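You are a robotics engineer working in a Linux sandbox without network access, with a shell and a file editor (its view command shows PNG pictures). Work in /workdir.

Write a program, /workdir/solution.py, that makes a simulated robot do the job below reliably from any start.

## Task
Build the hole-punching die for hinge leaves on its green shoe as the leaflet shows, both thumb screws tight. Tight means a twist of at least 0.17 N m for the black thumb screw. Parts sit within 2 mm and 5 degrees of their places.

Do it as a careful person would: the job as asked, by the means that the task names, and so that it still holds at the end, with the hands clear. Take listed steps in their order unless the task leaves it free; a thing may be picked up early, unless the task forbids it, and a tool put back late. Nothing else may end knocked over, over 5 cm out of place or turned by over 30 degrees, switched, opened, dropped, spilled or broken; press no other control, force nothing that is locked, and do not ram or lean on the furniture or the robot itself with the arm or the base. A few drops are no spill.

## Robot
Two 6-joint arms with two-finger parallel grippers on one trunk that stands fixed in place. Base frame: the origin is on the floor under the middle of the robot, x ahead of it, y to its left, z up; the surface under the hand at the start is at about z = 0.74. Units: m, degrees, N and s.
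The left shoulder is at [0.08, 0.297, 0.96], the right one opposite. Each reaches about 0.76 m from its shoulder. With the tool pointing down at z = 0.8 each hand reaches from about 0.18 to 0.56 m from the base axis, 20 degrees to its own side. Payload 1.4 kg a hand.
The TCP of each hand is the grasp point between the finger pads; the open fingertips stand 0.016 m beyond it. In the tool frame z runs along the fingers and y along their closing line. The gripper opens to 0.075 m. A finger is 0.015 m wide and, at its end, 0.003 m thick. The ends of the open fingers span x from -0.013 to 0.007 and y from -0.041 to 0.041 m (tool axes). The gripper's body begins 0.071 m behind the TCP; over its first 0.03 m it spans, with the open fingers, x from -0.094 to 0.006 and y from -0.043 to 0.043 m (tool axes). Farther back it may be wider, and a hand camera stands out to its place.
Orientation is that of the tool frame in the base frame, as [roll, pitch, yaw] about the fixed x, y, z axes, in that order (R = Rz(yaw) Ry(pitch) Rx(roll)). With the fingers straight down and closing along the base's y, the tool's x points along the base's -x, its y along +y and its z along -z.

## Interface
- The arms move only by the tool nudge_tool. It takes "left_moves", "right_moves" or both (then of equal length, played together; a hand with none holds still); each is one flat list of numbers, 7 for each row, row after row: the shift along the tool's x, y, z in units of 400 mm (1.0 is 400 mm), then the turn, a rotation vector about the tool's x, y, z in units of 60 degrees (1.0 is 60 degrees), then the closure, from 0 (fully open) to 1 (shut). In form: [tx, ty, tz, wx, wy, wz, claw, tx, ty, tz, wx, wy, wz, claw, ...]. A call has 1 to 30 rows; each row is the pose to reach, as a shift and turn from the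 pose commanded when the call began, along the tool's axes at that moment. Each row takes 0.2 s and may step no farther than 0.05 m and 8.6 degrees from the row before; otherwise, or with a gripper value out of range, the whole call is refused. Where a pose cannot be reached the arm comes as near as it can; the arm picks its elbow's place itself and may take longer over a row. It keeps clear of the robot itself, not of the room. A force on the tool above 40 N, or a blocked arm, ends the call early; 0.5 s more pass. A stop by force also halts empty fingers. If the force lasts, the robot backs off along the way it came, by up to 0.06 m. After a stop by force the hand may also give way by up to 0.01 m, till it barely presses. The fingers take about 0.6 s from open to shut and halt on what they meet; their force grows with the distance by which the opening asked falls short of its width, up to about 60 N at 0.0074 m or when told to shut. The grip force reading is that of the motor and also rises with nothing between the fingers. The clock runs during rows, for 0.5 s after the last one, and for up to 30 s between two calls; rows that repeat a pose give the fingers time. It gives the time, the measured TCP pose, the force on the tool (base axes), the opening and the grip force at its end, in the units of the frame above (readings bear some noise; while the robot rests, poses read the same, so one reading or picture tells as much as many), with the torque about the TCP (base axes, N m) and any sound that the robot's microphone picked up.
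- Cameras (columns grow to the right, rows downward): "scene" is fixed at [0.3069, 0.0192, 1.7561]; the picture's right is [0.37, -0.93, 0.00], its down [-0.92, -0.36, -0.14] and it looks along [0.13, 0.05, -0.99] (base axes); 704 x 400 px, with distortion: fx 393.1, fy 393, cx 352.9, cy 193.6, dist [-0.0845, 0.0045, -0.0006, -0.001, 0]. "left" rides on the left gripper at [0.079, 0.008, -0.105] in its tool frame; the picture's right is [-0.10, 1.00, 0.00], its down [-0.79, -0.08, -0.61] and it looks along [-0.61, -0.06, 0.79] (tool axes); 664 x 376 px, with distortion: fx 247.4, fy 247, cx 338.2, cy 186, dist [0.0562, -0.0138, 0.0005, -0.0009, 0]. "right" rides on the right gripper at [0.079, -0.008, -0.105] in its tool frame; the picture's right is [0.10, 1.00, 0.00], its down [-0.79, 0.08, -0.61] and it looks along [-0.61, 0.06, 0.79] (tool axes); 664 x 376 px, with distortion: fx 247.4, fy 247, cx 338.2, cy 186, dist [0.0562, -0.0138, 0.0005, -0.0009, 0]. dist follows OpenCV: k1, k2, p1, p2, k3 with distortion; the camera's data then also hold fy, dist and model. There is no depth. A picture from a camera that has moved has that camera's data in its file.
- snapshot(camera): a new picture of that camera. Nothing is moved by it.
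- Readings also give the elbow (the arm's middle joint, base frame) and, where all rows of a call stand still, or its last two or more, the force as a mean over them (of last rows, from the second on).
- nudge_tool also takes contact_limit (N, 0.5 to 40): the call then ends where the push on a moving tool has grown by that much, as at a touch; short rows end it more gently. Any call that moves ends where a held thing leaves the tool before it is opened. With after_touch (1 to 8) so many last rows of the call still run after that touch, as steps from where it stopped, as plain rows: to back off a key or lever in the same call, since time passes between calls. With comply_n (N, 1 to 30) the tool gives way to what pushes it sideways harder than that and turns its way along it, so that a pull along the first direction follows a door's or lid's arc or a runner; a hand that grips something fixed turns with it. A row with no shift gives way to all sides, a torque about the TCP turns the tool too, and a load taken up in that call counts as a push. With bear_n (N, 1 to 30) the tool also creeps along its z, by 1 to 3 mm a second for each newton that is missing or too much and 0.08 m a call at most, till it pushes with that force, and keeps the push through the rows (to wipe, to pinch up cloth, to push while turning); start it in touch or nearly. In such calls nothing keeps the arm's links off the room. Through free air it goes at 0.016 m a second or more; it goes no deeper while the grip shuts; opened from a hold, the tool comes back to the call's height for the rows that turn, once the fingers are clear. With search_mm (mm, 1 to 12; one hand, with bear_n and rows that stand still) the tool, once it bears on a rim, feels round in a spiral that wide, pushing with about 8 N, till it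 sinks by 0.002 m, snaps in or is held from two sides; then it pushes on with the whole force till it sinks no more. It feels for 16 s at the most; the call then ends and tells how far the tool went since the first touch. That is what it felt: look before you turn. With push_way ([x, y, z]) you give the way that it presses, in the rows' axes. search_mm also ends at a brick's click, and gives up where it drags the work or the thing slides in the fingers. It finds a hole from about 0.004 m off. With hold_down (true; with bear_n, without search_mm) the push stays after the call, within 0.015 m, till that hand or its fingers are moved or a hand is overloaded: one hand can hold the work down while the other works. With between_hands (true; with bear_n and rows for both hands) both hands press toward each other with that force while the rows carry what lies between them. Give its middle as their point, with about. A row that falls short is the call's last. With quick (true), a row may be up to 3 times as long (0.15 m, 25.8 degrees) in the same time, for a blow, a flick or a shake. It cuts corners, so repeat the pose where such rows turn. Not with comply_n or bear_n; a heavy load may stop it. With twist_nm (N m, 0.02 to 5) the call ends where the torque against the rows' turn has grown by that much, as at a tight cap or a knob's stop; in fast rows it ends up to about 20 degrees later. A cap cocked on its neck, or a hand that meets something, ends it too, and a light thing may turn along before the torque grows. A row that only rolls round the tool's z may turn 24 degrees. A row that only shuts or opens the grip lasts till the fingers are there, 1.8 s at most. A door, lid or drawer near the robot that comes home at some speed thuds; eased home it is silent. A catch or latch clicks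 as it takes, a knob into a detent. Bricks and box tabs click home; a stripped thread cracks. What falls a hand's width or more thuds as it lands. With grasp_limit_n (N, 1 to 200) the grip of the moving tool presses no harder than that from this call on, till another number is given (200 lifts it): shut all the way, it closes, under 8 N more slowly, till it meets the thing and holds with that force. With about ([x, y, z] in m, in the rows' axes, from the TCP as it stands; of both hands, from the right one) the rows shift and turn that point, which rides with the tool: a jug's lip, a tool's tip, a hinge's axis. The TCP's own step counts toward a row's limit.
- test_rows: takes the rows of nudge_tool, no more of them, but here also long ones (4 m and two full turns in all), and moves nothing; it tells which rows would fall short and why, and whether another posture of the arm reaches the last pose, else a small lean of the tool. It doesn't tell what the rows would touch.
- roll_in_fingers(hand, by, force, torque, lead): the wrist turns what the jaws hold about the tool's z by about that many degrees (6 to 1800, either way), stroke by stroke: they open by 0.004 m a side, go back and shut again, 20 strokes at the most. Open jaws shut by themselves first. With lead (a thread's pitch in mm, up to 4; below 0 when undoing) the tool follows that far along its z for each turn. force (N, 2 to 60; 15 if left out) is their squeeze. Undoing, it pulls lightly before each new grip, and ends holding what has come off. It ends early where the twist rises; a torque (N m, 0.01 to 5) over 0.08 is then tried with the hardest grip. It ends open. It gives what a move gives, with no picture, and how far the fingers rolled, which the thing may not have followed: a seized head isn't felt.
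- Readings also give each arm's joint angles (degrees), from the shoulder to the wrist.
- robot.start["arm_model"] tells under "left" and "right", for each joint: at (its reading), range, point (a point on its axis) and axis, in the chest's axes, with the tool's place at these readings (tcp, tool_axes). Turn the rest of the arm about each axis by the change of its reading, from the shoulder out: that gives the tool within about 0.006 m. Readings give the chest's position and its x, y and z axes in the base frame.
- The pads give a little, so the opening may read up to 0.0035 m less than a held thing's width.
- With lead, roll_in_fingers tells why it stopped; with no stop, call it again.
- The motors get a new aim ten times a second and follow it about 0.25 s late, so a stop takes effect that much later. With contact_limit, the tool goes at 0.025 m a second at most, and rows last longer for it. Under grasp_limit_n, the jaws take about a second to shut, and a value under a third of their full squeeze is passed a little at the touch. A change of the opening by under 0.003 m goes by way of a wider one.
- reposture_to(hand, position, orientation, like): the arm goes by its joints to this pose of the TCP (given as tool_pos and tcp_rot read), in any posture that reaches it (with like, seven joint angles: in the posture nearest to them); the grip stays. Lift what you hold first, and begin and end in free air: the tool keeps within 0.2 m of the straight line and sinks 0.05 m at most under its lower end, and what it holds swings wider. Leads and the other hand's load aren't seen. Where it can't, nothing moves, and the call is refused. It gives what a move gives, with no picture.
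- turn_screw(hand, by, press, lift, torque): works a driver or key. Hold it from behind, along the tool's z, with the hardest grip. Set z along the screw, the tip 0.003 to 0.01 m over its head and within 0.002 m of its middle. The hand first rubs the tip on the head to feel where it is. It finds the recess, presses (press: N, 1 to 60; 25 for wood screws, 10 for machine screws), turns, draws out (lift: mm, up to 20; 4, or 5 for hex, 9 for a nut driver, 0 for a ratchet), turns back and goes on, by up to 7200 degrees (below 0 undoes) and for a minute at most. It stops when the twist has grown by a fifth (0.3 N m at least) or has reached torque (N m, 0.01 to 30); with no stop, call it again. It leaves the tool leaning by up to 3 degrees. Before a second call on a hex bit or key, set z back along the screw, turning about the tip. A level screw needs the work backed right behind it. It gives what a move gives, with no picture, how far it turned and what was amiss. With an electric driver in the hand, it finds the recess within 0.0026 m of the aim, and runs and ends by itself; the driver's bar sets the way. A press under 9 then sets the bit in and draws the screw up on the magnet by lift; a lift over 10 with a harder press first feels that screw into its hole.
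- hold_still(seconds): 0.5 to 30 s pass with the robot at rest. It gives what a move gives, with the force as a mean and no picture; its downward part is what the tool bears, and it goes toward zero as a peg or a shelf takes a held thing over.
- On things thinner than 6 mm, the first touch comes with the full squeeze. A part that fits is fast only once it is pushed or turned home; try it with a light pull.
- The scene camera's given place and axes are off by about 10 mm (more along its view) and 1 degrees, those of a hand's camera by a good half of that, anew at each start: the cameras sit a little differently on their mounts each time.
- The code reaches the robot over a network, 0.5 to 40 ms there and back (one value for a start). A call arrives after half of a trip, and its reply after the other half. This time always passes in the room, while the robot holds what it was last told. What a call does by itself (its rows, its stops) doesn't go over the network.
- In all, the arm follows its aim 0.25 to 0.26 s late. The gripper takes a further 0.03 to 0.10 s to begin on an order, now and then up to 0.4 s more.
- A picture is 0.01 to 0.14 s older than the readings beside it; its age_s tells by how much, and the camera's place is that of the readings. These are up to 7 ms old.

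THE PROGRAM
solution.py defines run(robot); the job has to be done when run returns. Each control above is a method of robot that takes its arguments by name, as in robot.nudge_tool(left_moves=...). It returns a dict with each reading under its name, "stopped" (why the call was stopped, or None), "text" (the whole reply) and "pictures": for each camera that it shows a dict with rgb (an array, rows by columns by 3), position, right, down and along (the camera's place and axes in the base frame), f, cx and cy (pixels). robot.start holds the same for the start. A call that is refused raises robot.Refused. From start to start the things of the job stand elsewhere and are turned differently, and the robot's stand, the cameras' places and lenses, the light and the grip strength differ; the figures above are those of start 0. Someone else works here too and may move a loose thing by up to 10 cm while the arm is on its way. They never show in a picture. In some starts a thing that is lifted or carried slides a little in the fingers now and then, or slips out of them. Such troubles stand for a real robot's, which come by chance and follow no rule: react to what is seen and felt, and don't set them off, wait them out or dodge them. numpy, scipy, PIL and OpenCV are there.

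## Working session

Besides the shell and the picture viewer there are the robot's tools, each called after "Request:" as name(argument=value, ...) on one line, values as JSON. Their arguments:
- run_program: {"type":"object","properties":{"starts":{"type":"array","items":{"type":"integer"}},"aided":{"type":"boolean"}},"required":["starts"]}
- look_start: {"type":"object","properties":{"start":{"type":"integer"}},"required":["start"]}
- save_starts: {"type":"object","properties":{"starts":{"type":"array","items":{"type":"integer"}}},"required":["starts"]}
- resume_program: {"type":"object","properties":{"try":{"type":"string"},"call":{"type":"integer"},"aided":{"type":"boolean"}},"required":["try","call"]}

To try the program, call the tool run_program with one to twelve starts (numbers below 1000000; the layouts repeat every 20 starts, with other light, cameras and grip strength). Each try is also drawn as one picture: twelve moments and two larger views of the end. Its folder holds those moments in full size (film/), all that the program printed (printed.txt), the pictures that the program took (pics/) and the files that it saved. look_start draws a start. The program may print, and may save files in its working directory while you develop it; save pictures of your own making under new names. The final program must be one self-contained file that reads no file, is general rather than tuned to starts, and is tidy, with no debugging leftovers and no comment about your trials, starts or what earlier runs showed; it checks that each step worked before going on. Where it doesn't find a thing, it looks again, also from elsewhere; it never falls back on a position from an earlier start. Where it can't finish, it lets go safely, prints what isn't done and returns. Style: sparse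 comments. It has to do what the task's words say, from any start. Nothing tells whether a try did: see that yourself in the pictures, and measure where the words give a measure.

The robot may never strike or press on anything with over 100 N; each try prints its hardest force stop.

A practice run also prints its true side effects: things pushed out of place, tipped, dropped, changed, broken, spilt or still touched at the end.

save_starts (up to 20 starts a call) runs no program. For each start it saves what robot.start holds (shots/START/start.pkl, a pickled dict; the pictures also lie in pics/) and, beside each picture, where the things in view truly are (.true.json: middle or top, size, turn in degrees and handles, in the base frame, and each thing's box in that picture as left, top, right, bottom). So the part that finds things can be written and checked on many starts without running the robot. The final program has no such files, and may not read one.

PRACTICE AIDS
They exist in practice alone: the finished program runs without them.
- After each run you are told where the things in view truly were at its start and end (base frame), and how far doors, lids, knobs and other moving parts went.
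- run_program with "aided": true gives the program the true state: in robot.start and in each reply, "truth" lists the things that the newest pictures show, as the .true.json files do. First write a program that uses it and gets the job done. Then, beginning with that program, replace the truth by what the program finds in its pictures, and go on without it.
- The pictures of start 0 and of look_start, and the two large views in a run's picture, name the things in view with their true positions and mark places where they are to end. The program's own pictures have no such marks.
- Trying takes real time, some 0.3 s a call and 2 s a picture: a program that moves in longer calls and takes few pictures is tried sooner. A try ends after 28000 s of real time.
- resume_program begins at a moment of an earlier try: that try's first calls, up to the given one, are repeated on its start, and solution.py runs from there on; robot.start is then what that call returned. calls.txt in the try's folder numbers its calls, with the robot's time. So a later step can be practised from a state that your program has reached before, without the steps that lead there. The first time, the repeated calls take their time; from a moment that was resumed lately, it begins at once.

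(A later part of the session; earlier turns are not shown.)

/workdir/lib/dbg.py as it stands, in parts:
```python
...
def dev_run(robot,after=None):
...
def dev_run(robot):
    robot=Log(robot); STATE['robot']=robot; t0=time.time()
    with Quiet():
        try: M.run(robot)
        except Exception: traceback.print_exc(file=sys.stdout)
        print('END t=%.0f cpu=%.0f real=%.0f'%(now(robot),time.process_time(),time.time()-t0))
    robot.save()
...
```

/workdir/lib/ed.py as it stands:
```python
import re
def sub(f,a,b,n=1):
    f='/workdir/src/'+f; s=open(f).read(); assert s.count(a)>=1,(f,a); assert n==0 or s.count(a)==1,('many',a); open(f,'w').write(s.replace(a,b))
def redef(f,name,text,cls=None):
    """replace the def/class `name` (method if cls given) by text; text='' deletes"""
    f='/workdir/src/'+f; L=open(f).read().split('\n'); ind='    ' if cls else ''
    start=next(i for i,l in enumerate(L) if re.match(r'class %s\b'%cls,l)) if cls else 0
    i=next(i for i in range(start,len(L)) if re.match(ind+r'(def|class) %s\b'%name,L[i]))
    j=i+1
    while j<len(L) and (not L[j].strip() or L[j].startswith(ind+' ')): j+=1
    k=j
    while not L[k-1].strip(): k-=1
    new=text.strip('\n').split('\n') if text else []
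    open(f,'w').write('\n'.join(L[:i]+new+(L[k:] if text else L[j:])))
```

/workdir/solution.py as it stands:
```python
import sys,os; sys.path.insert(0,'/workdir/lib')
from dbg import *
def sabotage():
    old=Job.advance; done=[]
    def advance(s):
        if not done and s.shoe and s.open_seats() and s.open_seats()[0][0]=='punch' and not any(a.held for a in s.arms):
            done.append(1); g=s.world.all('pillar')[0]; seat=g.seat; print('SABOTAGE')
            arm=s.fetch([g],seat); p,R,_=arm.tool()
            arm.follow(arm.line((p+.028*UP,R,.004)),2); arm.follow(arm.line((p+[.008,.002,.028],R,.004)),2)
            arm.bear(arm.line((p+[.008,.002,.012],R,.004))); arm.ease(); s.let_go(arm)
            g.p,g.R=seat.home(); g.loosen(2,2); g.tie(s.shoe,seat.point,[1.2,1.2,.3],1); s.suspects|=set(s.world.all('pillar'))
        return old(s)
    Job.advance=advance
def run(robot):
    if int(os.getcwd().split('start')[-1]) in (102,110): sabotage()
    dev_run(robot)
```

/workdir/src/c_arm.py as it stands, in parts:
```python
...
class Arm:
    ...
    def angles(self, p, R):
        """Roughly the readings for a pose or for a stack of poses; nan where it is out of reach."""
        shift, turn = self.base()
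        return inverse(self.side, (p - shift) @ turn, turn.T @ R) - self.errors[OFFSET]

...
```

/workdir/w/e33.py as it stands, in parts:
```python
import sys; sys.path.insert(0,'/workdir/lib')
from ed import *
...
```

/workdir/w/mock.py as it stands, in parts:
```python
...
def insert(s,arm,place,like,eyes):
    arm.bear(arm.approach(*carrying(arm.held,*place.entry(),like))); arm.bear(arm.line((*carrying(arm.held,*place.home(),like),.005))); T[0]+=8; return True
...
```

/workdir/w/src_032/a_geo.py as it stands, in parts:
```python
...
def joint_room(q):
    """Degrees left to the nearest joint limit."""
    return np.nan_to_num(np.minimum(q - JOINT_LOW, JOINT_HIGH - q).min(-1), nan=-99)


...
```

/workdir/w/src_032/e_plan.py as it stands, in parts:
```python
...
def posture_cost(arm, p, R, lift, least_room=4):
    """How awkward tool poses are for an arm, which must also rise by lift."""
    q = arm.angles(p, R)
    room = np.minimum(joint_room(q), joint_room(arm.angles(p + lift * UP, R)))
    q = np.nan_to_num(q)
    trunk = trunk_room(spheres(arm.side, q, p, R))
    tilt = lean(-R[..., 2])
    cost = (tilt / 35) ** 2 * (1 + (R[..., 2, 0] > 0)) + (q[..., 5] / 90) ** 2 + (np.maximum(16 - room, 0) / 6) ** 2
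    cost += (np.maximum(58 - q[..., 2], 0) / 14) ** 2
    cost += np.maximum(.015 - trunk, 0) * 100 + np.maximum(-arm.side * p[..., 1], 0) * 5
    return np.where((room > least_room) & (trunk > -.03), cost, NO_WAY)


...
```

```bash
cd /workdir; python - <<'EOF'
import sys; sys.path.insert(0,'/workdir/lib')
from ed import *
sub('e_plan.py','''    q = arm.angles(p, R)
    room = np.minimum(joint_room(q), joint_room(arm.angles(p + lift * UP, R)))
    q = np.nan_to_num(q)
''','''    q, risen = arm.angles(p, R), arm.angles(p + lift * UP, R)
    room = np.minimum(joint_room(q), joint_room(risen))
    q, elbow = np.nan_to_num(q), np.nan_to_num(np.minimum(q, risen)[..., 2])
''')
sub('e_plan.py','''(np.maximum(58 - q[..., 2], 0) / 14) ** 2''','''(np.maximum(58 - elbow, 0) / 14) ** 2''')
EOF
timeout 570 python w/mock.py | cut -c1-420
```

```text
 0 OK sim716 cpu15 doL:1>0 doL:2>1 diPR:10>2 buL:3>0 buL:5>1 buL:6>1 piL:1>0 piL:2>1 spL:1>0 spL:2>1 puPR:7>2 puL:4>0 puL:5>1 puL:5>2 toPR:4>2 scL:2>1 scL:3>1 swingL:12/8 swingR:12/8
 1 OK sim742 cpu18 doL:1>0 doL:1>1 diPR:13>2 buL:4>0 buL:5>1 buL:6>1 piL:1>0 piL:1>0 spL:1>0 spL:2>1 puPR:8>2 puL:4>0 puL:6>1 puL:22>stand(0.40,0.12) puL:9>4 toPL:3>1 scL:2>0 scL:5>2 swingL:12/7 swingL:12/8
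 2 OK sim709 cpu15 doL:1>0 doL:3>1 diPR:7>3 buR:3>1 buR:4>1 buR:4>0 piL:1>1 piL:3>2 spL:1>0 spR:1>0 puPR:6>1 puR:5>0 puL:5>1 puL:5>2 toPR:4>1 scL:3>1 scL:4>3 swingL:12/8 swingR:12/8
 3 OK sim722 cpu15 doL:3>1 doR:5>2 diPR:3>1 buR:3>0 buR:5>1 buR:5>1 piL:2>1 piL:6>3 spR:1>0 spR:1>0 puPR:3>2 puR:4>0 puL:6>2 puL:7>3 toPR:5>2 scR:2>0 scL:6>3 swingR:12/8 swingR:12/7
 4 OK sim727 cpu14 doL:3>1 doL:5>3 diPR:6>3 buR:3>0 buR:5>1 buR:11>2 piL:2>1 piL:6>3 spR:3>1 spR:1>0 puPR:6>4 puR:5>1 puL:6>2 puL:8>3 toPR:6>3 scR:3>1 scL:6>4 swingR:12/8 swingR:12/10
 5 OK sim725 cpu17 doL:1>0 doL:2>1 diPR:3>0 buR:2>0 buR:2>0 buR:7>1 piL:1>0 piL:3>1 spL:1>0 spR:2>1 puPR:2>0 puR:5>0 puL:4>1 puR:6>0 toPR:2>0 scR:2>0 scL:4>1 swingR:12/7 swingR:12/7
 6 OK sim722 cpu17 doL:1>1 doR:3>0 diPR:3>0 buR:2>0 buR:3>0 buR:3>0 piL:1>1 piR:3>1 spR:1>0 spR:3>0 puPR:2>0 puR:3>0 puR:3>0 puR:4>0 toPR:1>0 scR:2>0 scL:5>2 swingR:12/7 swingR:12/7
 7 OK sim761 cpu19 doL:1>0 doL:1>0 diPR:6>1 buL:3>0 buL:3>0 buR:3>0 piL:1>0 piL:1>1 spL:1>0 spL:2>1 puPR:4>1 puL:4>0 puL:4>1 puL:4>1 toPR:29>stand(0.36,-0.24) toPR:3>1 scL:2>1 scL:4>4 swingR:12/8 swingL:12/7
 8 OK sim716 cpu16 doL:2>1 doL:4>2 diPR:5>1 buR:3>0 buR:4>1 buR:4>0 piL:1>1 piL:4>2 spL:2>1 spR:2>1 puPR:4>1 puR:4>3 puR:4>0 puL:6>2 toPR:4>1 scR:3>0 scR:3>0 swingR:12/7 swingR:12/8
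 9 OK sim715 cpu16 doL:1>0 doL:2>1 diPR:10>2 buL:3>0 buL:3>1 buR:4>0 piL:1>0 piL:2>1 spL:1>0 spL:2>1 puPR:7>2 puL:4>0 puL:5>1 puL:7>2 toPL:7>1 scL:3>0 scL:6>1 swingR:12/8 swingL:12/8
10 OK sim724 cpu16 doL:2>1 doL:4>2 diPR:5>1 buR:3>0 buR:4>1 buR:4>0 piL:1>1 piL:4>2 spL:2>1 spL:5>3 puPR:4>1 puR:4>3 puL:6>2 puL:7>2 toPR:4>1 scR:3>0 scL:5>2 swingR:12/8 swingR:12/7
11 OK sim713 cpu17 doL:2>1 doR:3>1 diPR:3>0 buR:2>0 buR:3>0 buR:3>0 piL:1>1 piR:4>2 spR:1>0 spR:1>0 puPR:3>1 puR:3>0 puR:4>0 puL:7>2 toPR:3>1 scR:3>0 scR:4>1 swingR:12/7 swingR:12/7
12 OK sim712 cpu17 doL:1>1 doR:3>0 diPR:3>0 buR:2>0 buR:3>0 buR:3>0 piL:1>1 piR:3>1 spR:1>0 spR:3>0 puPR:2>0 puR:4>0 puR:4>1 puL:6>2 toPR:2>0 scR:2>0 scR:3>1 swingR:12/7 swingR:12/7
13 OK sim709 cpu17 doL:1>0 doL:1>0 diPR:4>2 buR:3>1 buR:4>1 buL:4>1 piL:0>0 piL:1>0 spL:1>0 spL:1>1 puPR:3>1 puL:3>0 puL:4>0 puL:5>1 toPR:2>1 scL:2>0 scL:3>0 swingL:12/7 swingR:12/7
14 OK sim703 cpu17 doL:1>0 doL:1>0 diPR:9>2 buL:2>0 buL:2>0 buL:3>0 piL:1>0 piL:1>0 spL:1>0 spL:1>1 puPR:6>2 puL:3>1 puL:5>1 puL:5>1 toPL:4>1 scL:2>0 scL:2>0 swingL:12/7 swingL:12/7
15 OK sim737 cpu15 doL:2>1 doL:4>2 diPR:5>1 buR:3>0 buL:4>1 buR:5>1 piL:1>1 piL:4>2 spR:1>0 spR:3>1 puPR:4>1 puR:4>3 puR:5>0 puR:5>1 toPR:7>3 scR:3>0 scL:5>2 swingR:12/7 swingR:12/8
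16 OK sim712 cpu16 doL:1>0 doL:3>1 diPR:3>0 buR:2>0 buR:3>0 buR:4>0 piL:1>0 piL:3>2 spR:1>0 spR:2>0 puPR:3>0 puR:4>0 puR:4>0 puR:6>0 toPR:2>0 scL:3>0 scL:4>3 swingR:12/7 swingR:12/8
17 OK sim744 cpu17 doL:1>0 doL:1>1 diPR:12>2 buL:3>0 buL:3>1 buR:4>1 piL:1>0 piL:1>0 spL:1>0 spL:2>1 puPR:8>2 puL:5>1 puL:5>1 puL:8>2 toPR:35>stand(0.40,0.04) toPL:3>1 scL:2>0 scL:3>1 swingL:12/7 swingL:12/8
18 OK sim749 cpu21 doL:1>0 doL:1>1 diPR:3>0 buL:3>0 buL:3>0 buL:3>1 piL:1>0 piL:2>1 spL:1>0 spR:2>0 puPR:3>0 puL:4>0 puL:4>1 puL:25>stand(0.30,-0.16) puR:10>4 toPR:2>0 scL:2>0 scR:2>0 swingR:12/7 swingL:12/7
19 Traceback (most recent call last):
  File "/workdir/w/mock.py", line 110, in one
    try: job.build(); end='OK'
         ~~~~~~~~~^^
  File "/workdir/src/f_job.py", line 1023, in build
    self.advance()
    ~~~~~~~~~~~~^^
  File "/workdir/src/f_job.py", line 982, in advance
    return self.tighten(slack[0]) if slack else self.centre()
                                                ~~~~~~~~~~~^^
  File "/workdir/w/mock.py", line 61, in centre
    try: s.nudge(sc,yawed(a)[:,0])
         ~~~~~~~^^^^^^^^^^^^^^^^^^
  File "/workdir/src/f_job.py", line 818, in nudge
    dev('print', '   nudged', (touch - closed) / 2 / MM, [self.stray(s) / MM for s in self.world.all('screw')])  # DEV
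                                                          ~~~~~~~~~~^^^
  File "/workdir/src/f_job.py", line 786, in stray
    return (self.world.all('top plate')[0].point(*screw.seat.point[:2], .014) - screw.seat.home()[0]) * [1, 1, 0]
                                                  ^^^^^^^^^^^^^^^^
AttributeError: 'NoneType' object has no attribute 'point'
 sim692 cpu19 doL:1>0 doL:1>0 diPR:9>2 buL:3>0 buL:4>1 toPR:13>stand(0.34,0.04) buR:4>1 piL:0>0 piL:1>0 spL:1>0 spL:1>0 puPR:6>1 puL:4>0 puL:4>0 puL:4>0 toPL:2>0 scL:2>0 scL:3>0 swingL:12/7 swingL:12/8
```

```bash
cd /workdir; cat > w/dev_solution.py <<'EOF'
import sys; sys.path.insert(0,'/workdir/lib')
from dbg import *
def run(robot):
    dev_run(robot)
EOF
cp w/dev_solution.py solution.py; rm -rf w/src_033; cp -r src w/src_033; df -h /workdir | tail -1
```

```text
/dev/vda        252G  4.4G   77G   6% /
```

Request:
run_program(starts=[100,101,104,119,110,107,123,126,132,135,136,138], aided=true)

```text
start 100: the program ran to its end; ended at 1681 s after 989 calls; force stops 0; side effects: none; picture: runs/033_start100/film.png
truly, at the start (base frame, m): guide pillar middle [0.535, 0.38, 0.794], turned -90.0 degrees; dowel middle [0.535, 0.27, 0.766], turned -90.0 degrees; red die spring middle [0.327, 0.079, 0.763], turned 47.0 degrees; guide pillar middle [0.535, 0.32, 0.794], turned -90.0 degrees; dowel middle [0.535, 0.225, 0.766], turned -90.0 degrees; red die spring middle [0.594, 0.181, 0.763], turned 21.0 degrees; black die plate middle [0.416, -0.271, 0.763], turned -92.0 degrees; gold die bush middle [0.325, 0.253, 0.749], turned 68.0 degrees; hole punch middle [0.37, 0.261, 0.76], turned 102.0 degrees; gold die bush middle [0.606, 0.023, 0.749], turned 16.0 degrees; hole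 punch middle [0.449, 0.025, 0.76], turned -137.0 degrees; gold die bush middle [0.666, 0.104, 0.749], turned -34.0 degrees; hole punch middle [0.375, 0.056, 0.76], turned 165.0 degrees; silver punch plate middle [0.485, -0.247, 0.763], turned -86.0 degrees; blue top plate middle [0.57, -0.114, 0.754], turned -99.0 degrees; black thumb screw middle [0.338, 0.311, 0.759], turned 18.0 degrees
truly, at the end (base frame, m): guide pillar middle [0.504, -0.047, 0.791], turned -146.0 degrees; dowel middle [0.505, -0.021, 0.763], turned -124.0 degrees; red die spring middle [0.506, 0.097, 0.785], turned 58.0 degrees; guide pillar middle [0.505, 0.097, 0.791], turned -170.0 degrees; dowel middle [0.505, 0.071, 0.763], turned -101.0 degrees; red die spring middle [0.504, -0.047, 0.785], turned -3.0 degrees; black die plate middle [0.505, 0.025, 0.767], turned -90.0 degrees; gold die bush middle [0.504, 0.025, 0.771], turned 46.0 degrees; gold die bush middle [0.504, 0.05, 0.771], turned -15.0 degrees; gold die bush middle [0.505, -0.001, 0.771], turned -68.0 degrees; silver punch plate middle [0.505, 0.026, 0.813], turned -91.0 degrees; blue top plate middle [0.504, 0.026, 0.825], turned -91.0 degrees; black thumb screw middle [0.504, -0.02, 0.832], turned -43.0 degrees; black thumb screw middle [0.505, 0.072, 0.832], turned 42.0 degrees

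start 101: the program ran to its end; ended at 2684 s after 1389 calls; force stops 0; side effects: none; picture: runs/033_start101/film.png
truly, at the start (base frame, m): guide pillar middle [0.535, 0.43, 0.794], turned -90.0 degrees; dowel middle [0.535, 0.32, 0.766], turned -90.0 degrees; red die spring middle [0.412, -0.059, 0.763], turned -103.0 degrees; guide pillar middle [0.535, 0.37, 0.794], turned -90.0 degrees; dowel middle [0.535, 0.275, 0.766], turned -90.0 degrees; red die spring middle [0.61, 0.448, 0.763], turned 81.0 degrees; black die plate middle [0.413, -0.189, 0.763], turned -90.0 degrees; gold die bush middle [0.45, 0.246, 0.749], turned -152.0 degrees; hole punch middle [0.329, 0.395, 0.76], turned -32.0 degrees; gold die bush middle [0.621, 0.061, 0.749], turned 54.0 degrees; hole punch middle [0.551, 0.04, 0.765], turned -52.0 degrees; gold die bush middle [0.313, -0.121, 0.749], turned 12.0 degrees; hole punch middle [0.544, 0.231, 0.745], turned -106.0 degrees; silver punch plate middle [0.506, -0.193, 0.763], turned -82.0 degrees; blue top plate middle [0.346, -0.005, 0.747], turned -80.0 degrees; black thumb screw middle [0.387, 0.159, 0.759], turned 117.0 degrees
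truly, at the end (base frame, m): guide pillar middle [0.505, 0.003, 0.791], turned -140.0 degrees; red die spring middle [0.506, 0.147, 0.785], turned -75.0 degrees; guide pillar middle [0.505, 0.147, 0.791], turned -124.0 degrees; dowel middle [0.505, 0.029, 0.763], turned -124.0 degrees; red die spring middle [0.505, 0.003, 0.785], turned 36.0 degrees; black die plate middle [0.504, 0.076, 0.767], turned -90.0 degrees; gold die bush middle [0.504, 0.049, 0.771], turned -142.0 degrees; gold die bush middle [0.505, 0.101, 0.771], turned 43.0 degrees; gold die bush middle [0.505, 0.075, 0.771], turned 46.0 degrees; silver punch plate middle [0.505, 0.075, 0.813], turned -91.0 degrees; blue top plate middle [0.505, 0.075, 0.825], turned -91.0 degrees; black thumb screw middle [0.506, 0.121, 0.832], turned 96.0 degrees; black thumb screw middle [0.505, 0.029, 0.832], turned 154.0 degrees

start 104: the program ran to its end; ended at 1903 s after 1069 calls; force stops 0; side effects: none; picture: runs/033_start104/film.png
truly, at the start (base frame, m): guide pillar middle [0.585, 0.28, 0.794], turned -90.0 degrees; dowel middle [0.585, 0.17, 0.766], turned -90.0 degrees; red die spring middle [0.372, 0.045, 0.763], turned -43.0 degrees; guide pillar middle [0.585, 0.22, 0.794], turned -90.0 degrees; dowel middle [0.585, 0.125, 0.766], turned -90.0 degrees; red die spring middle [0.33, -0.185, 0.763], turned -7.0 degrees; black die plate middle [0.47, -0.345, 0.763], turned -90.0 degrees; gold die bush middle [0.435, -0.037, 0.749], turned -37.0 degrees; hole punch middle [0.652, 0.049, 0.76], turned 71.0 degrees; gold die bush middle [0.706, -0.126, 0.749], turned -147.0 degrees; hole punch middle [0.413, 0.227, 0.76], turned 99.0 degrees; gold die bush middle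 [0.646, -0.152, 0.749], turned 46.0 degrees; hole punch middle [0.491, -0.093, 0.76], turned 46.0 degrees; silver punch plate middle [0.537, -0.349, 0.763], turned -90.0 degrees; blue top plate middle [0.429, -0.153, 0.747], turned 97.0 degrees; black thumb screw middle [0.41, 0.304, 0.759], turned 178.0 degrees
truly, at the end (base frame, m): guide pillar middle [0.555, -0.147, 0.791], turned -125.0 degrees; dowel middle [0.555, -0.121, 0.763], turned -147.0 degrees; red die spring middle [0.555, -0.147, 0.785], turned -78.0 degrees; guide pillar middle [0.555, -0.003, 0.791], turned -125.0 degrees; dowel middle [0.555, -0.029, 0.763], turned -124.0 degrees; red die spring middle [0.555, -0.003, 0.785], turned 1.0 degrees; black die plate middle [0.555, -0.076, 0.767], turned -91.0 degrees; gold die bush middle [0.555, -0.076, 0.771], turned -50.0 degrees; gold die bush middle [0.556, -0.049, 0.771], turned -106.0 degrees; gold die bush middle [0.554, -0.102, 0.771], turned -3.0 degrees; silver punch plate middle [0.555, -0.076, 0.813], turned -91.0 degrees; blue top plate middle [0.555, -0.075, 0.825], turned -91.0 degrees; black thumb screw middle [0.555, -0.122, 0.832], turned 109.0 degrees; black thumb screw middle [0.556, -0.03, 0.832], turned 112.0 degrees

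start 119: the program ran to its end; ended at 1977 s after 1103 calls; force stops 0; side effects: none; picture: runs/033_start119/film.png
truly, at the start (base frame, m): guide pillar middle [0.485, 0.43, 0.794], turned -90.0 degrees; dowel middle [0.485, 0.32, 0.766], turned -90.0 degrees; red die spring middle [0.344, 0.365, 0.763], turned 84.0 degrees; guide pillar middle [0.485, 0.37, 0.794], turned -90.0 degrees; dowel middle [0.485, 0.275, 0.766], turned -90.0 degrees; red die spring middle [0.556, 0.148, 0.763], turned 4.0 degrees; black die plate middle [0.378, -0.2, 0.763], turned -85.0 degrees; gold die bush middle [0.539, 0.201, 0.749], turned 148.0 degrees; hole punch middle [0.415, 0.245, 0.76], turned 25.0 degrees; hole punch middle [0.584, 0.311, 0.76], turned -59.0 degrees; gold die bush middle [0.519, -0.044, 0.749], turned 91.0 degrees; hole punch middle [0.29, 0.103, 0.76], turned 79.0 degrees; silver punch plate middle [0.45, -0.191, 0.763], turned -89.0 degrees; blue top plate middle [0.566, -0.184, 0.766], turned 87.0 degrees; black thumb screw middle [0.283, 0.244, 0.759], turned -170.0 degrees; black thumb screw middle [0.293, 0.19, 0.759], turned 94.0 degrees
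truly, at the end (base frame, m): guide pillar middle [0.455, 0.147, 0.791], turned -125.0 degrees; red die spring middle [0.456, 0.147, 0.785], turned 46.0 degrees; guide pillar middle [0.454, 0.003, 0.791], turned -146.0 degrees; dowel middle [0.455, 0.029, 0.763], turned -124.0 degrees; red die spring middle [0.454, 0.003, 0.785], turned -20.0 degrees; black die plate middle [0.454, 0.074, 0.767], turned -90.0 degrees; gold die bush middle [0.454, 0.074, 0.771], turned 91.0 degrees; gold die bush middle [0.454, 0.048, 0.771], turned -109.0 degrees; gold die bush middle [0.454, 0.1, 0.771], turned 116.0 degrees; silver punch plate middle [0.455, 0.075, 0.813], turned -91.0 degrees; blue top plate middle [0.455, 0.075, 0.825], turned -91.0 degrees; black thumb screw middle [0.455, 0.121, 0.832], turned 153.0 degrees; black thumb screw middle [0.454, 0.029, 0.832], turned 61.0 degrees

start 110: the program ran to its end; ended at 1707 s after 976 calls; force stops 0; side effects: none; picture: runs/033_start110/film.png
truly, at the start (base frame, m): guide pillar middle [0.535, 0.28, 0.794], turned -90.0 degrees; dowel middle [0.535, 0.17, 0.766], turned -90.0 degrees; red die spring middle [0.572, 0.173, 0.763], turned 124.0 degrees; guide pillar middle [0.535, 0.22, 0.794], turned -90.0 degrees; dowel middle [0.535, 0.125, 0.766], turned -90.0 degrees; red die spring middle [0.624, 0.053, 0.763], turned 158.0 degrees; black die plate middle [0.416, -0.345, 0.763], turned -89.0 degrees; gold die bush middle [0.281, -0.212, 0.749], turned -157.0 degrees; hole punch middle [0.367, 0.024, 0.76], turned 139.0 degrees; gold die bush middle [0.334, -0.299, 0.749], turned 57.0 degrees; hole punch middle [0.596, 0.113, 0.76], turned -179.0 degrees; gold die bush middle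 [0.385, -0.096, 0.749], turned -116.0 degrees; hole punch middle [0.672, 0.154, 0.76], turned 144.0 degrees; silver punch plate middle [0.5, -0.34, 0.763], turned -92.0 degrees; blue top plate middle [0.333, -0.199, 0.747], turned -87.0 degrees; black thumb screw middle [0.362, -0.017, 0.759], turned -33.0 degrees
truly, at the end (base frame, m): guide pillar middle [0.504, -0.147, 0.791], turned -147.0 degrees; dowel middle [0.505, -0.121, 0.763], turned -146.0 degrees; red die spring middle [0.505, -0.003, 0.785], turned 102.0 degrees; guide pillar middle [0.505, -0.003, 0.791], turned -125.0 degrees; dowel middle [0.505, -0.029, 0.763], turned -101.0 degrees; red die spring middle [0.504, -0.147, 0.785], turned 116.0 degrees; black die plate middle [0.504, -0.076, 0.767], turned -90.0 degrees; gold die bush middle [0.504, -0.076, 0.771], turned -170.0 degrees; gold die bush middle [0.504, -0.102, 0.771], turned -143.0 degrees; gold die bush middle [0.504, -0.05, 0.771], turned -65.0 degrees; silver punch plate middle [0.505, -0.074, 0.813], turned -91.0 degrees; blue top plate middle [0.504, -0.074, 0.825], turned 89.0 degrees; black thumb screw middle [0.504, -0.12, 0.832], turned -78.0 degrees; black thumb screw middle [0.505, -0.028, 0.832], turned 143.0 degrees

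start 107: the program ran to its end; ended at 1686 s after 974 calls; force stops 0; side effects: none; picture: runs/033_start107/film.png
truly, at the start (base frame, m): guide pillar middle [0.485, 0.38, 0.794], turned -90.0 degrees; dowel middle [0.485, 0.27, 0.766], turned -90.0 degrees; red die spring middle [0.331, -0.075, 0.763], turned 151.0 degrees; guide pillar middle [0.485, 0.32, 0.794], turned -90.0 degrees; dowel middle [0.485, 0.225, 0.766], turned -90.0 degrees; red die spring middle [0.558, 0.074, 0.763], turned -164.0 degrees; black die plate middle [0.37, -0.245, 0.763], turned -90.0 degrees; gold die bush middle [0.269, -0.271, 0.749], turned -157.0 degrees; hole punch middle [0.256, 0.305, 0.76], turned -60.0 degrees; gold die bush middle [0.279, 0.129, 0.749], turned 82.0 degrees; hole punch middle [0.323, 0.141, 0.76], turned 178.0 degrees; gold die bush middle [0.393, 0.083, 0.749], turned -36.0 degrees; hole punch middle [0.319, -0.023, 0.76], turned 173.0 degrees; silver punch plate middle [0.442, -0.243, 0.763], turned -100.0 degrees; blue top plate middle [0.579, -0.141, 0.752], turned -81.0 degrees; black thumb screw middle [0.502, 0.108, 0.764], turned -140.0 degrees
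truly, at the end (base frame, m): guide pillar middle [0.455, 0.097, 0.791], turned -129.0 degrees; dowel middle [0.455, 0.071, 0.763], turned -135.0 degrees; red die spring middle [0.455, 0.097, 0.785], turned 160.0 degrees; guide pillar middle [0.454, -0.047, 0.791], turned -137.0 degrees; dowel middle [0.455, -0.021, 0.763], turned -124.0 degrees; red die spring middle [0.454, -0.047, 0.785], turned 179.0 degrees; black die plate middle [0.455, 0.025, 0.767], turned -90.0 degrees; gold die bush middle [0.454, -0.001, 0.771], turned -127.0 degrees; gold die bush middle [0.455, 0.025, 0.771], turned 44.0 degrees; gold die bush middle [0.455, 0.051, 0.771], turned -138.0 degrees; silver punch plate middle [0.454, 0.026, 0.813], turned -91.0 degrees; blue top plate middle [0.455, 0.026, 0.825], turned 89.0 degrees; black thumb screw middle [0.454, -0.02, 0.832], turned 137.0 degrees; black thumb screw middle [0.455, 0.072, 0.832], turned -5.0 degrees

start 123: the program ran to its end; ended at 1572 s after 889 calls; force stops 0; side effects: none; picture: runs/033_start123/film.png
truly, at the start (base frame, m): guide pillar middle [0.535, 0.23, 0.794], turned -90.0 degrees; dowel middle [0.535, 0.12, 0.766], turned -90.0 degrees; red die spring middle [0.386, 0.051, 0.763], turned -68.0 degrees; guide pillar middle [0.535, 0.17, 0.794], turned -90.0 degrees; dowel middle [0.535, 0.075, 0.766], turned -90.0 degrees; red die spring middle [0.317, 0.137, 0.763], turned -59.0 degrees; black die plate middle [0.424, -0.389, 0.763], turned -93.0 degrees; gold die bush middle [0.527, 0.03, 0.749], turned 103.0 degrees; hole punch middle [0.63, 0.049, 0.76], turned -40.0 degrees; gold die bush middle [0.652, -0.307, 0.749], turned -11.0 degrees; hole punch middle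 [0.368, -0.034, 0.76], turned 81.0 degrees; gold die bush middle [0.416, -0.244, 0.749], turned -27.0 degrees; hole punch middle [0.369, 0.209, 0.76], turned 62.0 degrees; silver punch plate middle [0.492, -0.389, 0.763], turned -85.0 degrees; blue top plate middle [0.627, -0.472, 0.754], turned 19.0 degrees; black thumb screw middle [0.384, -0.075, 0.759], turned -36.0 degrees
truly, at the end (base frame, m): guide pillar middle [0.504, -0.197, 0.791], turned -124.0 degrees; dowel middle [0.505, -0.079, 0.763], turned -124.0 degrees; red die spring middle [0.506, -0.053, 0.785], turned -88.0 degrees; guide pillar middle [0.505, -0.053, 0.791], turned -119.0 degrees; dowel middle [0.505, -0.171, 0.763], turned -124.0 degrees; red die spring middle [0.504, -0.197, 0.785], turned -103.0 degrees; black die plate middle [0.504, -0.126, 0.767], turned 90.0 degrees; gold die bush middle [0.504, -0.151, 0.771], turned 100.0 degrees; gold die bush middle [0.505, -0.1, 0.771], turned 39.0 degrees; gold die bush middle [0.504, -0.126, 0.771], turned -19.0 degrees; silver punch plate middle [0.504, -0.125, 0.813], turned 89.0 degrees; blue top plate middle [0.504, -0.125, 0.825], turned 89.0 degrees; black thumb screw middle [0.505, -0.079, 0.832], turned -71.0 degrees; black thumb screw middle [0.503, -0.171, 0.832], turned -80.0 degrees

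start 126: the program ran to its end; ended at 1610 s after 910 calls; force stops 0; side effects: none; picture: runs/033_start126/film.png
truly, at the start (base frame, m): guide pillar middle [0.435, 0.23, 0.794], turned -90.0 degrees; dowel middle [0.435, 0.12, 0.766], turned -90.0 degrees; red die spring middle [0.243, 0.178, 0.763], turned -78.0 degrees; guide pillar middle [0.435, 0.17, 0.794], turned -90.0 degrees; dowel middle [0.435, 0.075, 0.766], turned -90.0 degrees; red die spring middle [0.532, -0.045, 0.763], turned 110.0 degrees; black die plate middle [0.322, -0.397, 0.763], turned -91.0 degrees; gold die bush middle [0.31, -0.181, 0.749], turned -56.0 degrees; hole punch middle [0.224, -0.058, 0.76], turned 107.0 degrees; gold die bush middle [0.272, 0.089, 0.749], turned 135.0 degrees; hole punch middle [0.328, -0.133, 0.76], turned 15.0 degrees; gold die bush middle [0.276, -0.144, 0.749], turned -112.0 degrees; hole punch middle [0.279, -0.012, 0.76], turned 104.0 degrees; silver punch plate middle [0.389, -0.386, 0.763], turned -89.0 degrees; blue top plate middle [0.492, -0.294, 0.758], turned -121.0 degrees; black thumb screw middle [0.237, 0.007, 0.759], turned -121.0 degrees
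truly, at the end (base frame, m): guide pillar middle [0.405, -0.197, 0.791], turned -147.0 degrees; dowel middle [0.405, -0.171, 0.763], turned -101.0 degrees; red die spring middle [0.404, -0.197, 0.785], turned -31.0 degrees; guide pillar middle [0.405, -0.053, 0.791], turned -125.0 degrees; dowel middle [0.405, -0.079, 0.763], turned -108.0 degrees; red die spring middle [0.405, -0.053, 0.785], turned 120.0 degrees; black die plate middle [0.404, -0.125, 0.767], turned 90.0 degrees; gold die bush middle [0.404, -0.099, 0.771], turned 5.0 degrees; gold die bush middle [0.404, -0.151, 0.771], turned 150.0 degrees; gold die bush middle [0.404, -0.125, 0.771], turned -122.0 degrees; silver punch plate middle [0.405, -0.125, 0.813], turned 89.0 degrees; blue top plate middle [0.405, -0.125, 0.825], turned -91.0 degrees; black thumb screw middle [0.406, -0.079, 0.832], turned -156.0 degrees; black thumb screw middle [0.405, -0.171, 0.832], turned 4.0 degrees; door leaf middle [0.6, 0.6, 0.798], turned 90.0 degrees; steel pivot pin middle [0.495, 0.735, 0.786], turned -90.0 degrees

start 132: the program ran to its end; ended at 1492 s after 849 calls; force stops 0; side effects: none; picture: runs/033_start132/film.png
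truly, at the start (base frame, m): guide pillar middle [0.435, 0.23, 0.794], turned -90.0 degrees; dowel middle [0.435, 0.12, 0.766], turned -90.0 degrees; red die spring middle [0.247, 0.193, 0.763], turned 18.0 degrees; guide pillar middle [0.435, 0.17, 0.794], turned -90.0 degrees; dowel middle [0.435, 0.075, 0.766], turned -90.0 degrees; red die spring middle [0.28, -0.165, 0.763], turned -29.0 degrees; black die plate middle [0.338, -0.388, 0.763], turned -92.0 degrees; gold die bush middle [0.246, -0.256, 0.749], turned -128.0 degrees; hole punch middle [0.47, 0.224, 0.76], turned 157.0 degrees; gold die bush middle [0.306, -0.031, 0.749], turned 10.0 degrees; hole punch middle [0.53, -0.072, 0.76], turned -160.0 degrees; gold die bush middle [0.342, -0.196, 0.749], turned 179.0 degrees; hole punch middle [0.517, -0.024, 0.76], turned 8.0 degrees; silver punch plate middle [0.403, -0.392, 0.763], turned -91.0 degrees; blue top plate middle [0.496, -0.442, 0.764], turned -113.0 degrees; black thumb screw middle [0.21, 0.089, 0.759], turned 114.0 degrees
truly, at the end (base frame, m): guide pillar middle [0.406, -0.053, 0.791], turned -125.0 degrees; dowel middle [0.405, -0.171, 0.763], turned -140.0 degrees; red die spring middle [0.404, -0.198, 0.785], turned -90.0 degrees; guide pillar middle [0.405, -0.197, 0.791], turned -125.0 degrees; dowel middle [0.405, -0.079, 0.763], turned -105.0 degrees; red die spring middle [0.406, -0.053, 0.785], turned -31.0 degrees; black die plate middle [0.404, -0.125, 0.767], turned 90.0 degrees; gold die bush middle [0.404, -0.151, 0.771], turned -96.0 degrees; gold die bush middle [0.404, -0.125, 0.771], turned -10.0 degrees; gold die bush middle [0.404, -0.099, 0.771], turned -107.0 degrees; silver punch plate middle [0.405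, -0.125, 0.813], turned 89.0 degrees; blue top plate middle [0.405, -0.125, 0.825], turned -91.0 degrees; black thumb screw middle [0.405, -0.171, 0.832], turned 98.0 degrees; black thumb screw middle [0.406, -0.079, 0.832], turned 97.0 degrees

start 135: the program ran to its end; ended at 1648 s after 925 calls; force stops 0; side effects: none; picture: runs/033_start135/film.png
truly, at the start (base frame, m): guide pillar middle [0.535, 0.28, 0.794], turned -90.0 degrees; dowel middle [0.535, 0.17, 0.766], turned -90.0 degrees; red die spring middle [0.401, -0.063, 0.763], turned -85.0 degrees; guide pillar middle [0.535, 0.22, 0.794], turned -90.0 degrees; dowel middle [0.535, 0.125, 0.766], turned -90.0 degrees; red die spring middle [0.317, 0.233, 0.763], turned 124.0 degrees; black die plate middle [0.42, -0.345, 0.763], turned -90.0 degrees; gold die bush middle [0.575, 0.079, 0.749], turned 103.0 degrees; hole punch middle [0.431, 0.032, 0.76], turned 11.0 degrees; gold die bush middle [0.617, -0.041, 0.749], turned 15.0 degrees; hole punch middle [0.337, 0.154, 0.76], turned 43.0 degrees; gold die bush middle [0.34, -0.023, 0.749], turned -54.0 degrees; hole punch middle [0.374, -0.108, 0.76], turned 136.0 degrees; silver punch plate middle [0.509, -0.347, 0.763], turned -93.0 degrees; blue top plate middle [0.579, -0.307, 0.765], turned 91.0 degrees; black thumb screw middle [0.637, 0.323, 0.759], turned -123.0 degrees
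truly, at the end (base frame, m): guide pillar middle [0.504, -0.147, 0.791], turned -147.0 degrees; dowel middle [0.505, -0.029, 0.763], turned -124.0 degrees; red die spring middle [0.506, -0.003, 0.785], turned -82.0 degrees; guide pillar middle [0.505, -0.003, 0.791], turned -125.0 degrees; dowel middle [0.505, -0.121, 0.763], turned -124.0 degrees; red die spring middle [0.504, -0.147, 0.785], turned 44.0 degrees; black die plate middle [0.504, -0.075, 0.767], turned 90.0 degrees; gold die bush middle [0.504, -0.049, 0.771], turned 70.0 degrees; gold die bush middle [0.505, -0.101, 0.771], turned 65.0 degrees; gold die bush middle [0.504, -0.075, 0.771], turned -71.0 degrees; silver punch plate middle [0.505, -0.075, 0.813], turned 89.0 degrees; blue top plate middle [0.505, -0.075, 0.825], turned -91.0 degrees; black thumb screw middle [0.504, -0.121, 0.832], turned 164.0 degrees; black thumb screw middle [0.506, -0.029, 0.832], turned 79.0 degrees

start 136: the program ran to its end; ended at 1666 s after 978 calls; force stops 0; side effects: none; picture: runs/033_start136/film.png
truly, at the start (base frame, m): guide pillar middle [0.485, 0.28, 0.794], turned -90.0 degrees; dowel middle [0.485, 0.17, 0.766], turned -90.0 degrees; red die spring middle [0.582, -0.129, 0.763], turned 179.0 degrees; guide pillar middle [0.485, 0.22, 0.794], turned -90.0 degrees; dowel middle [0.485, 0.125, 0.766], turned -90.0 degrees; red die spring middle [0.435, 0.091, 0.763], turned -59.0 degrees; black die plate middle [0.37, -0.345, 0.763], turned -90.0 degrees; gold die bush middle [0.559, -0.038, 0.749], turned 12.0 degrees; hole punch middle [0.246, 0.195, 0.76], turned -102.0 degrees; gold die bush middle [0.347, -0.131, 0.749], turned -30.0 degrees; hole punch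 middle [0.5, -0.085, 0.765], turned -80.0 degrees; gold die bush middle [0.278, -0.329, 0.749], turned 12.0 degrees; hole punch middle [0.259, 0.073, 0.76], turned 46.0 degrees; silver punch plate middle [0.445, -0.345, 0.763], turned -90.0 degrees; blue top plate middle [0.506, -0.281, 0.763], turned 92.0 degrees; black thumb screw middle [0.557, 0.041, 0.759], turned -160.0 degrees
truly, at the end (base frame, m): guide pillar middle [0.455, -0.147, 0.791], turned -146.0 degrees; dowel middle [0.455, -0.121, 0.763], turned -126.0 degrees; red die spring middle [0.455, -0.003, 0.785], turned 176.0 degrees; guide pillar middle [0.455, -0.003, 0.791], turned -118.0 degrees; dowel middle [0.455, -0.029, 0.763], turned -106.0 degrees; red die spring middle [0.455, -0.148, 0.785], turned -87.0 degrees; black die plate middle [0.454, -0.076, 0.767], turned 90.0 degrees; gold die bush middle [0.454, -0.102, 0.771], turned 40.0 degrees; gold die bush middle [0.454, -0.05, 0.771], turned 29.0 degrees; gold die bush middle [0.454, -0.076, 0.771], turned 35.0 degrees; silver punch plate middle [0.455, -0.075, 0.813], turned 90.0 degrees; blue top plate middle [0.455, -0.075, 0.825], turned 90.0 degrees; black thumb screw middle [0.455, -0.121, 0.832], turned 154.0 degrees; black thumb screw middle [0.455, -0.029, 0.832], turned -50.0 degrees

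start 138: the program ran to its end; ended at 1775 s after 1012 calls; force stops 0; side effects: none; picture: runs/033_start138/film.png
truly, at the start (base frame, m): guide pillar middle [0.435, 0.33, 0.794], turned -90.0 degrees; dowel middle [0.435, 0.22, 0.766], turned -90.0 degrees; red die spring middle [0.298, 0.011, 0.763], turned 164.0 degrees; guide pillar middle [0.435, 0.27, 0.794], turned -90.0 degrees; dowel middle [0.435, 0.175, 0.766], turned -90.0 degrees; red die spring middle [0.546, -0.011, 0.763], turned -128.0 degrees; black die plate middle [0.314, -0.296, 0.763], turned -89.0 degrees; gold die bush middle [0.509, 0.06, 0.749], turned -19.0 degrees; hole punch middle [0.433, 0.124, 0.745], turned -180.0 degrees; gold die bush middle [0.522, 0.135, 0.749], turned -98.0 degrees; hole punch middle [0.395, 0.377, 0.76], turned 43.0 degrees; gold die bush middle [0.307, 0.109, 0.749], turned 101.0 degrees; hole punch middle [0.349, 0.125, 0.76], turned -106.0 degrees; silver punch plate middle [0.384, -0.29, 0.763], turned -92.0 degrees; blue top plate middle [0.553, -0.351, 0.753], turned -132.0 degrees; black thumb screw middle [0.261, 0.097, 0.759], turned -145.0 degrees
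truly, at the end (base frame, m): guide pillar middle [0.405, -0.097, 0.791], turned -146.0 degrees; dowel middle [0.405, -0.071, 0.763], turned -128.0 degrees; red die spring middle [0.405, 0.048, 0.785], turned 179.0 degrees; guide pillar middle [0.405, 0.047, 0.791], turned -124.0 degrees; dowel middle [0.405, 0.021, 0.763], turned -108.0 degrees; red die spring middle [0.404, -0.097, 0.785], turned -128.0 degrees; black die plate middle [0.405, -0.025, 0.767], turned -90.0 degrees; gold die bush middle [0.405, -0.051, 0.771], turned -62.0 degrees; gold die bush middle [0.405, 0.001, 0.771], turned 154.0 degrees; gold die bush middle [0.405, -0.025, 0.771], turned 40.0 degrees; silver punch plate middle [0.405, -0.025, 0.813], turned -90.0 degrees; blue top plate middle [0.405, -0.025, 0.825], turned -90.0 degrees; black thumb screw middle [0.405, 0.021, 0.832], turned -158.0 degrees; black thumb screw middle [0.405, -0.071, 0.832], turned -23.0 degrees
```

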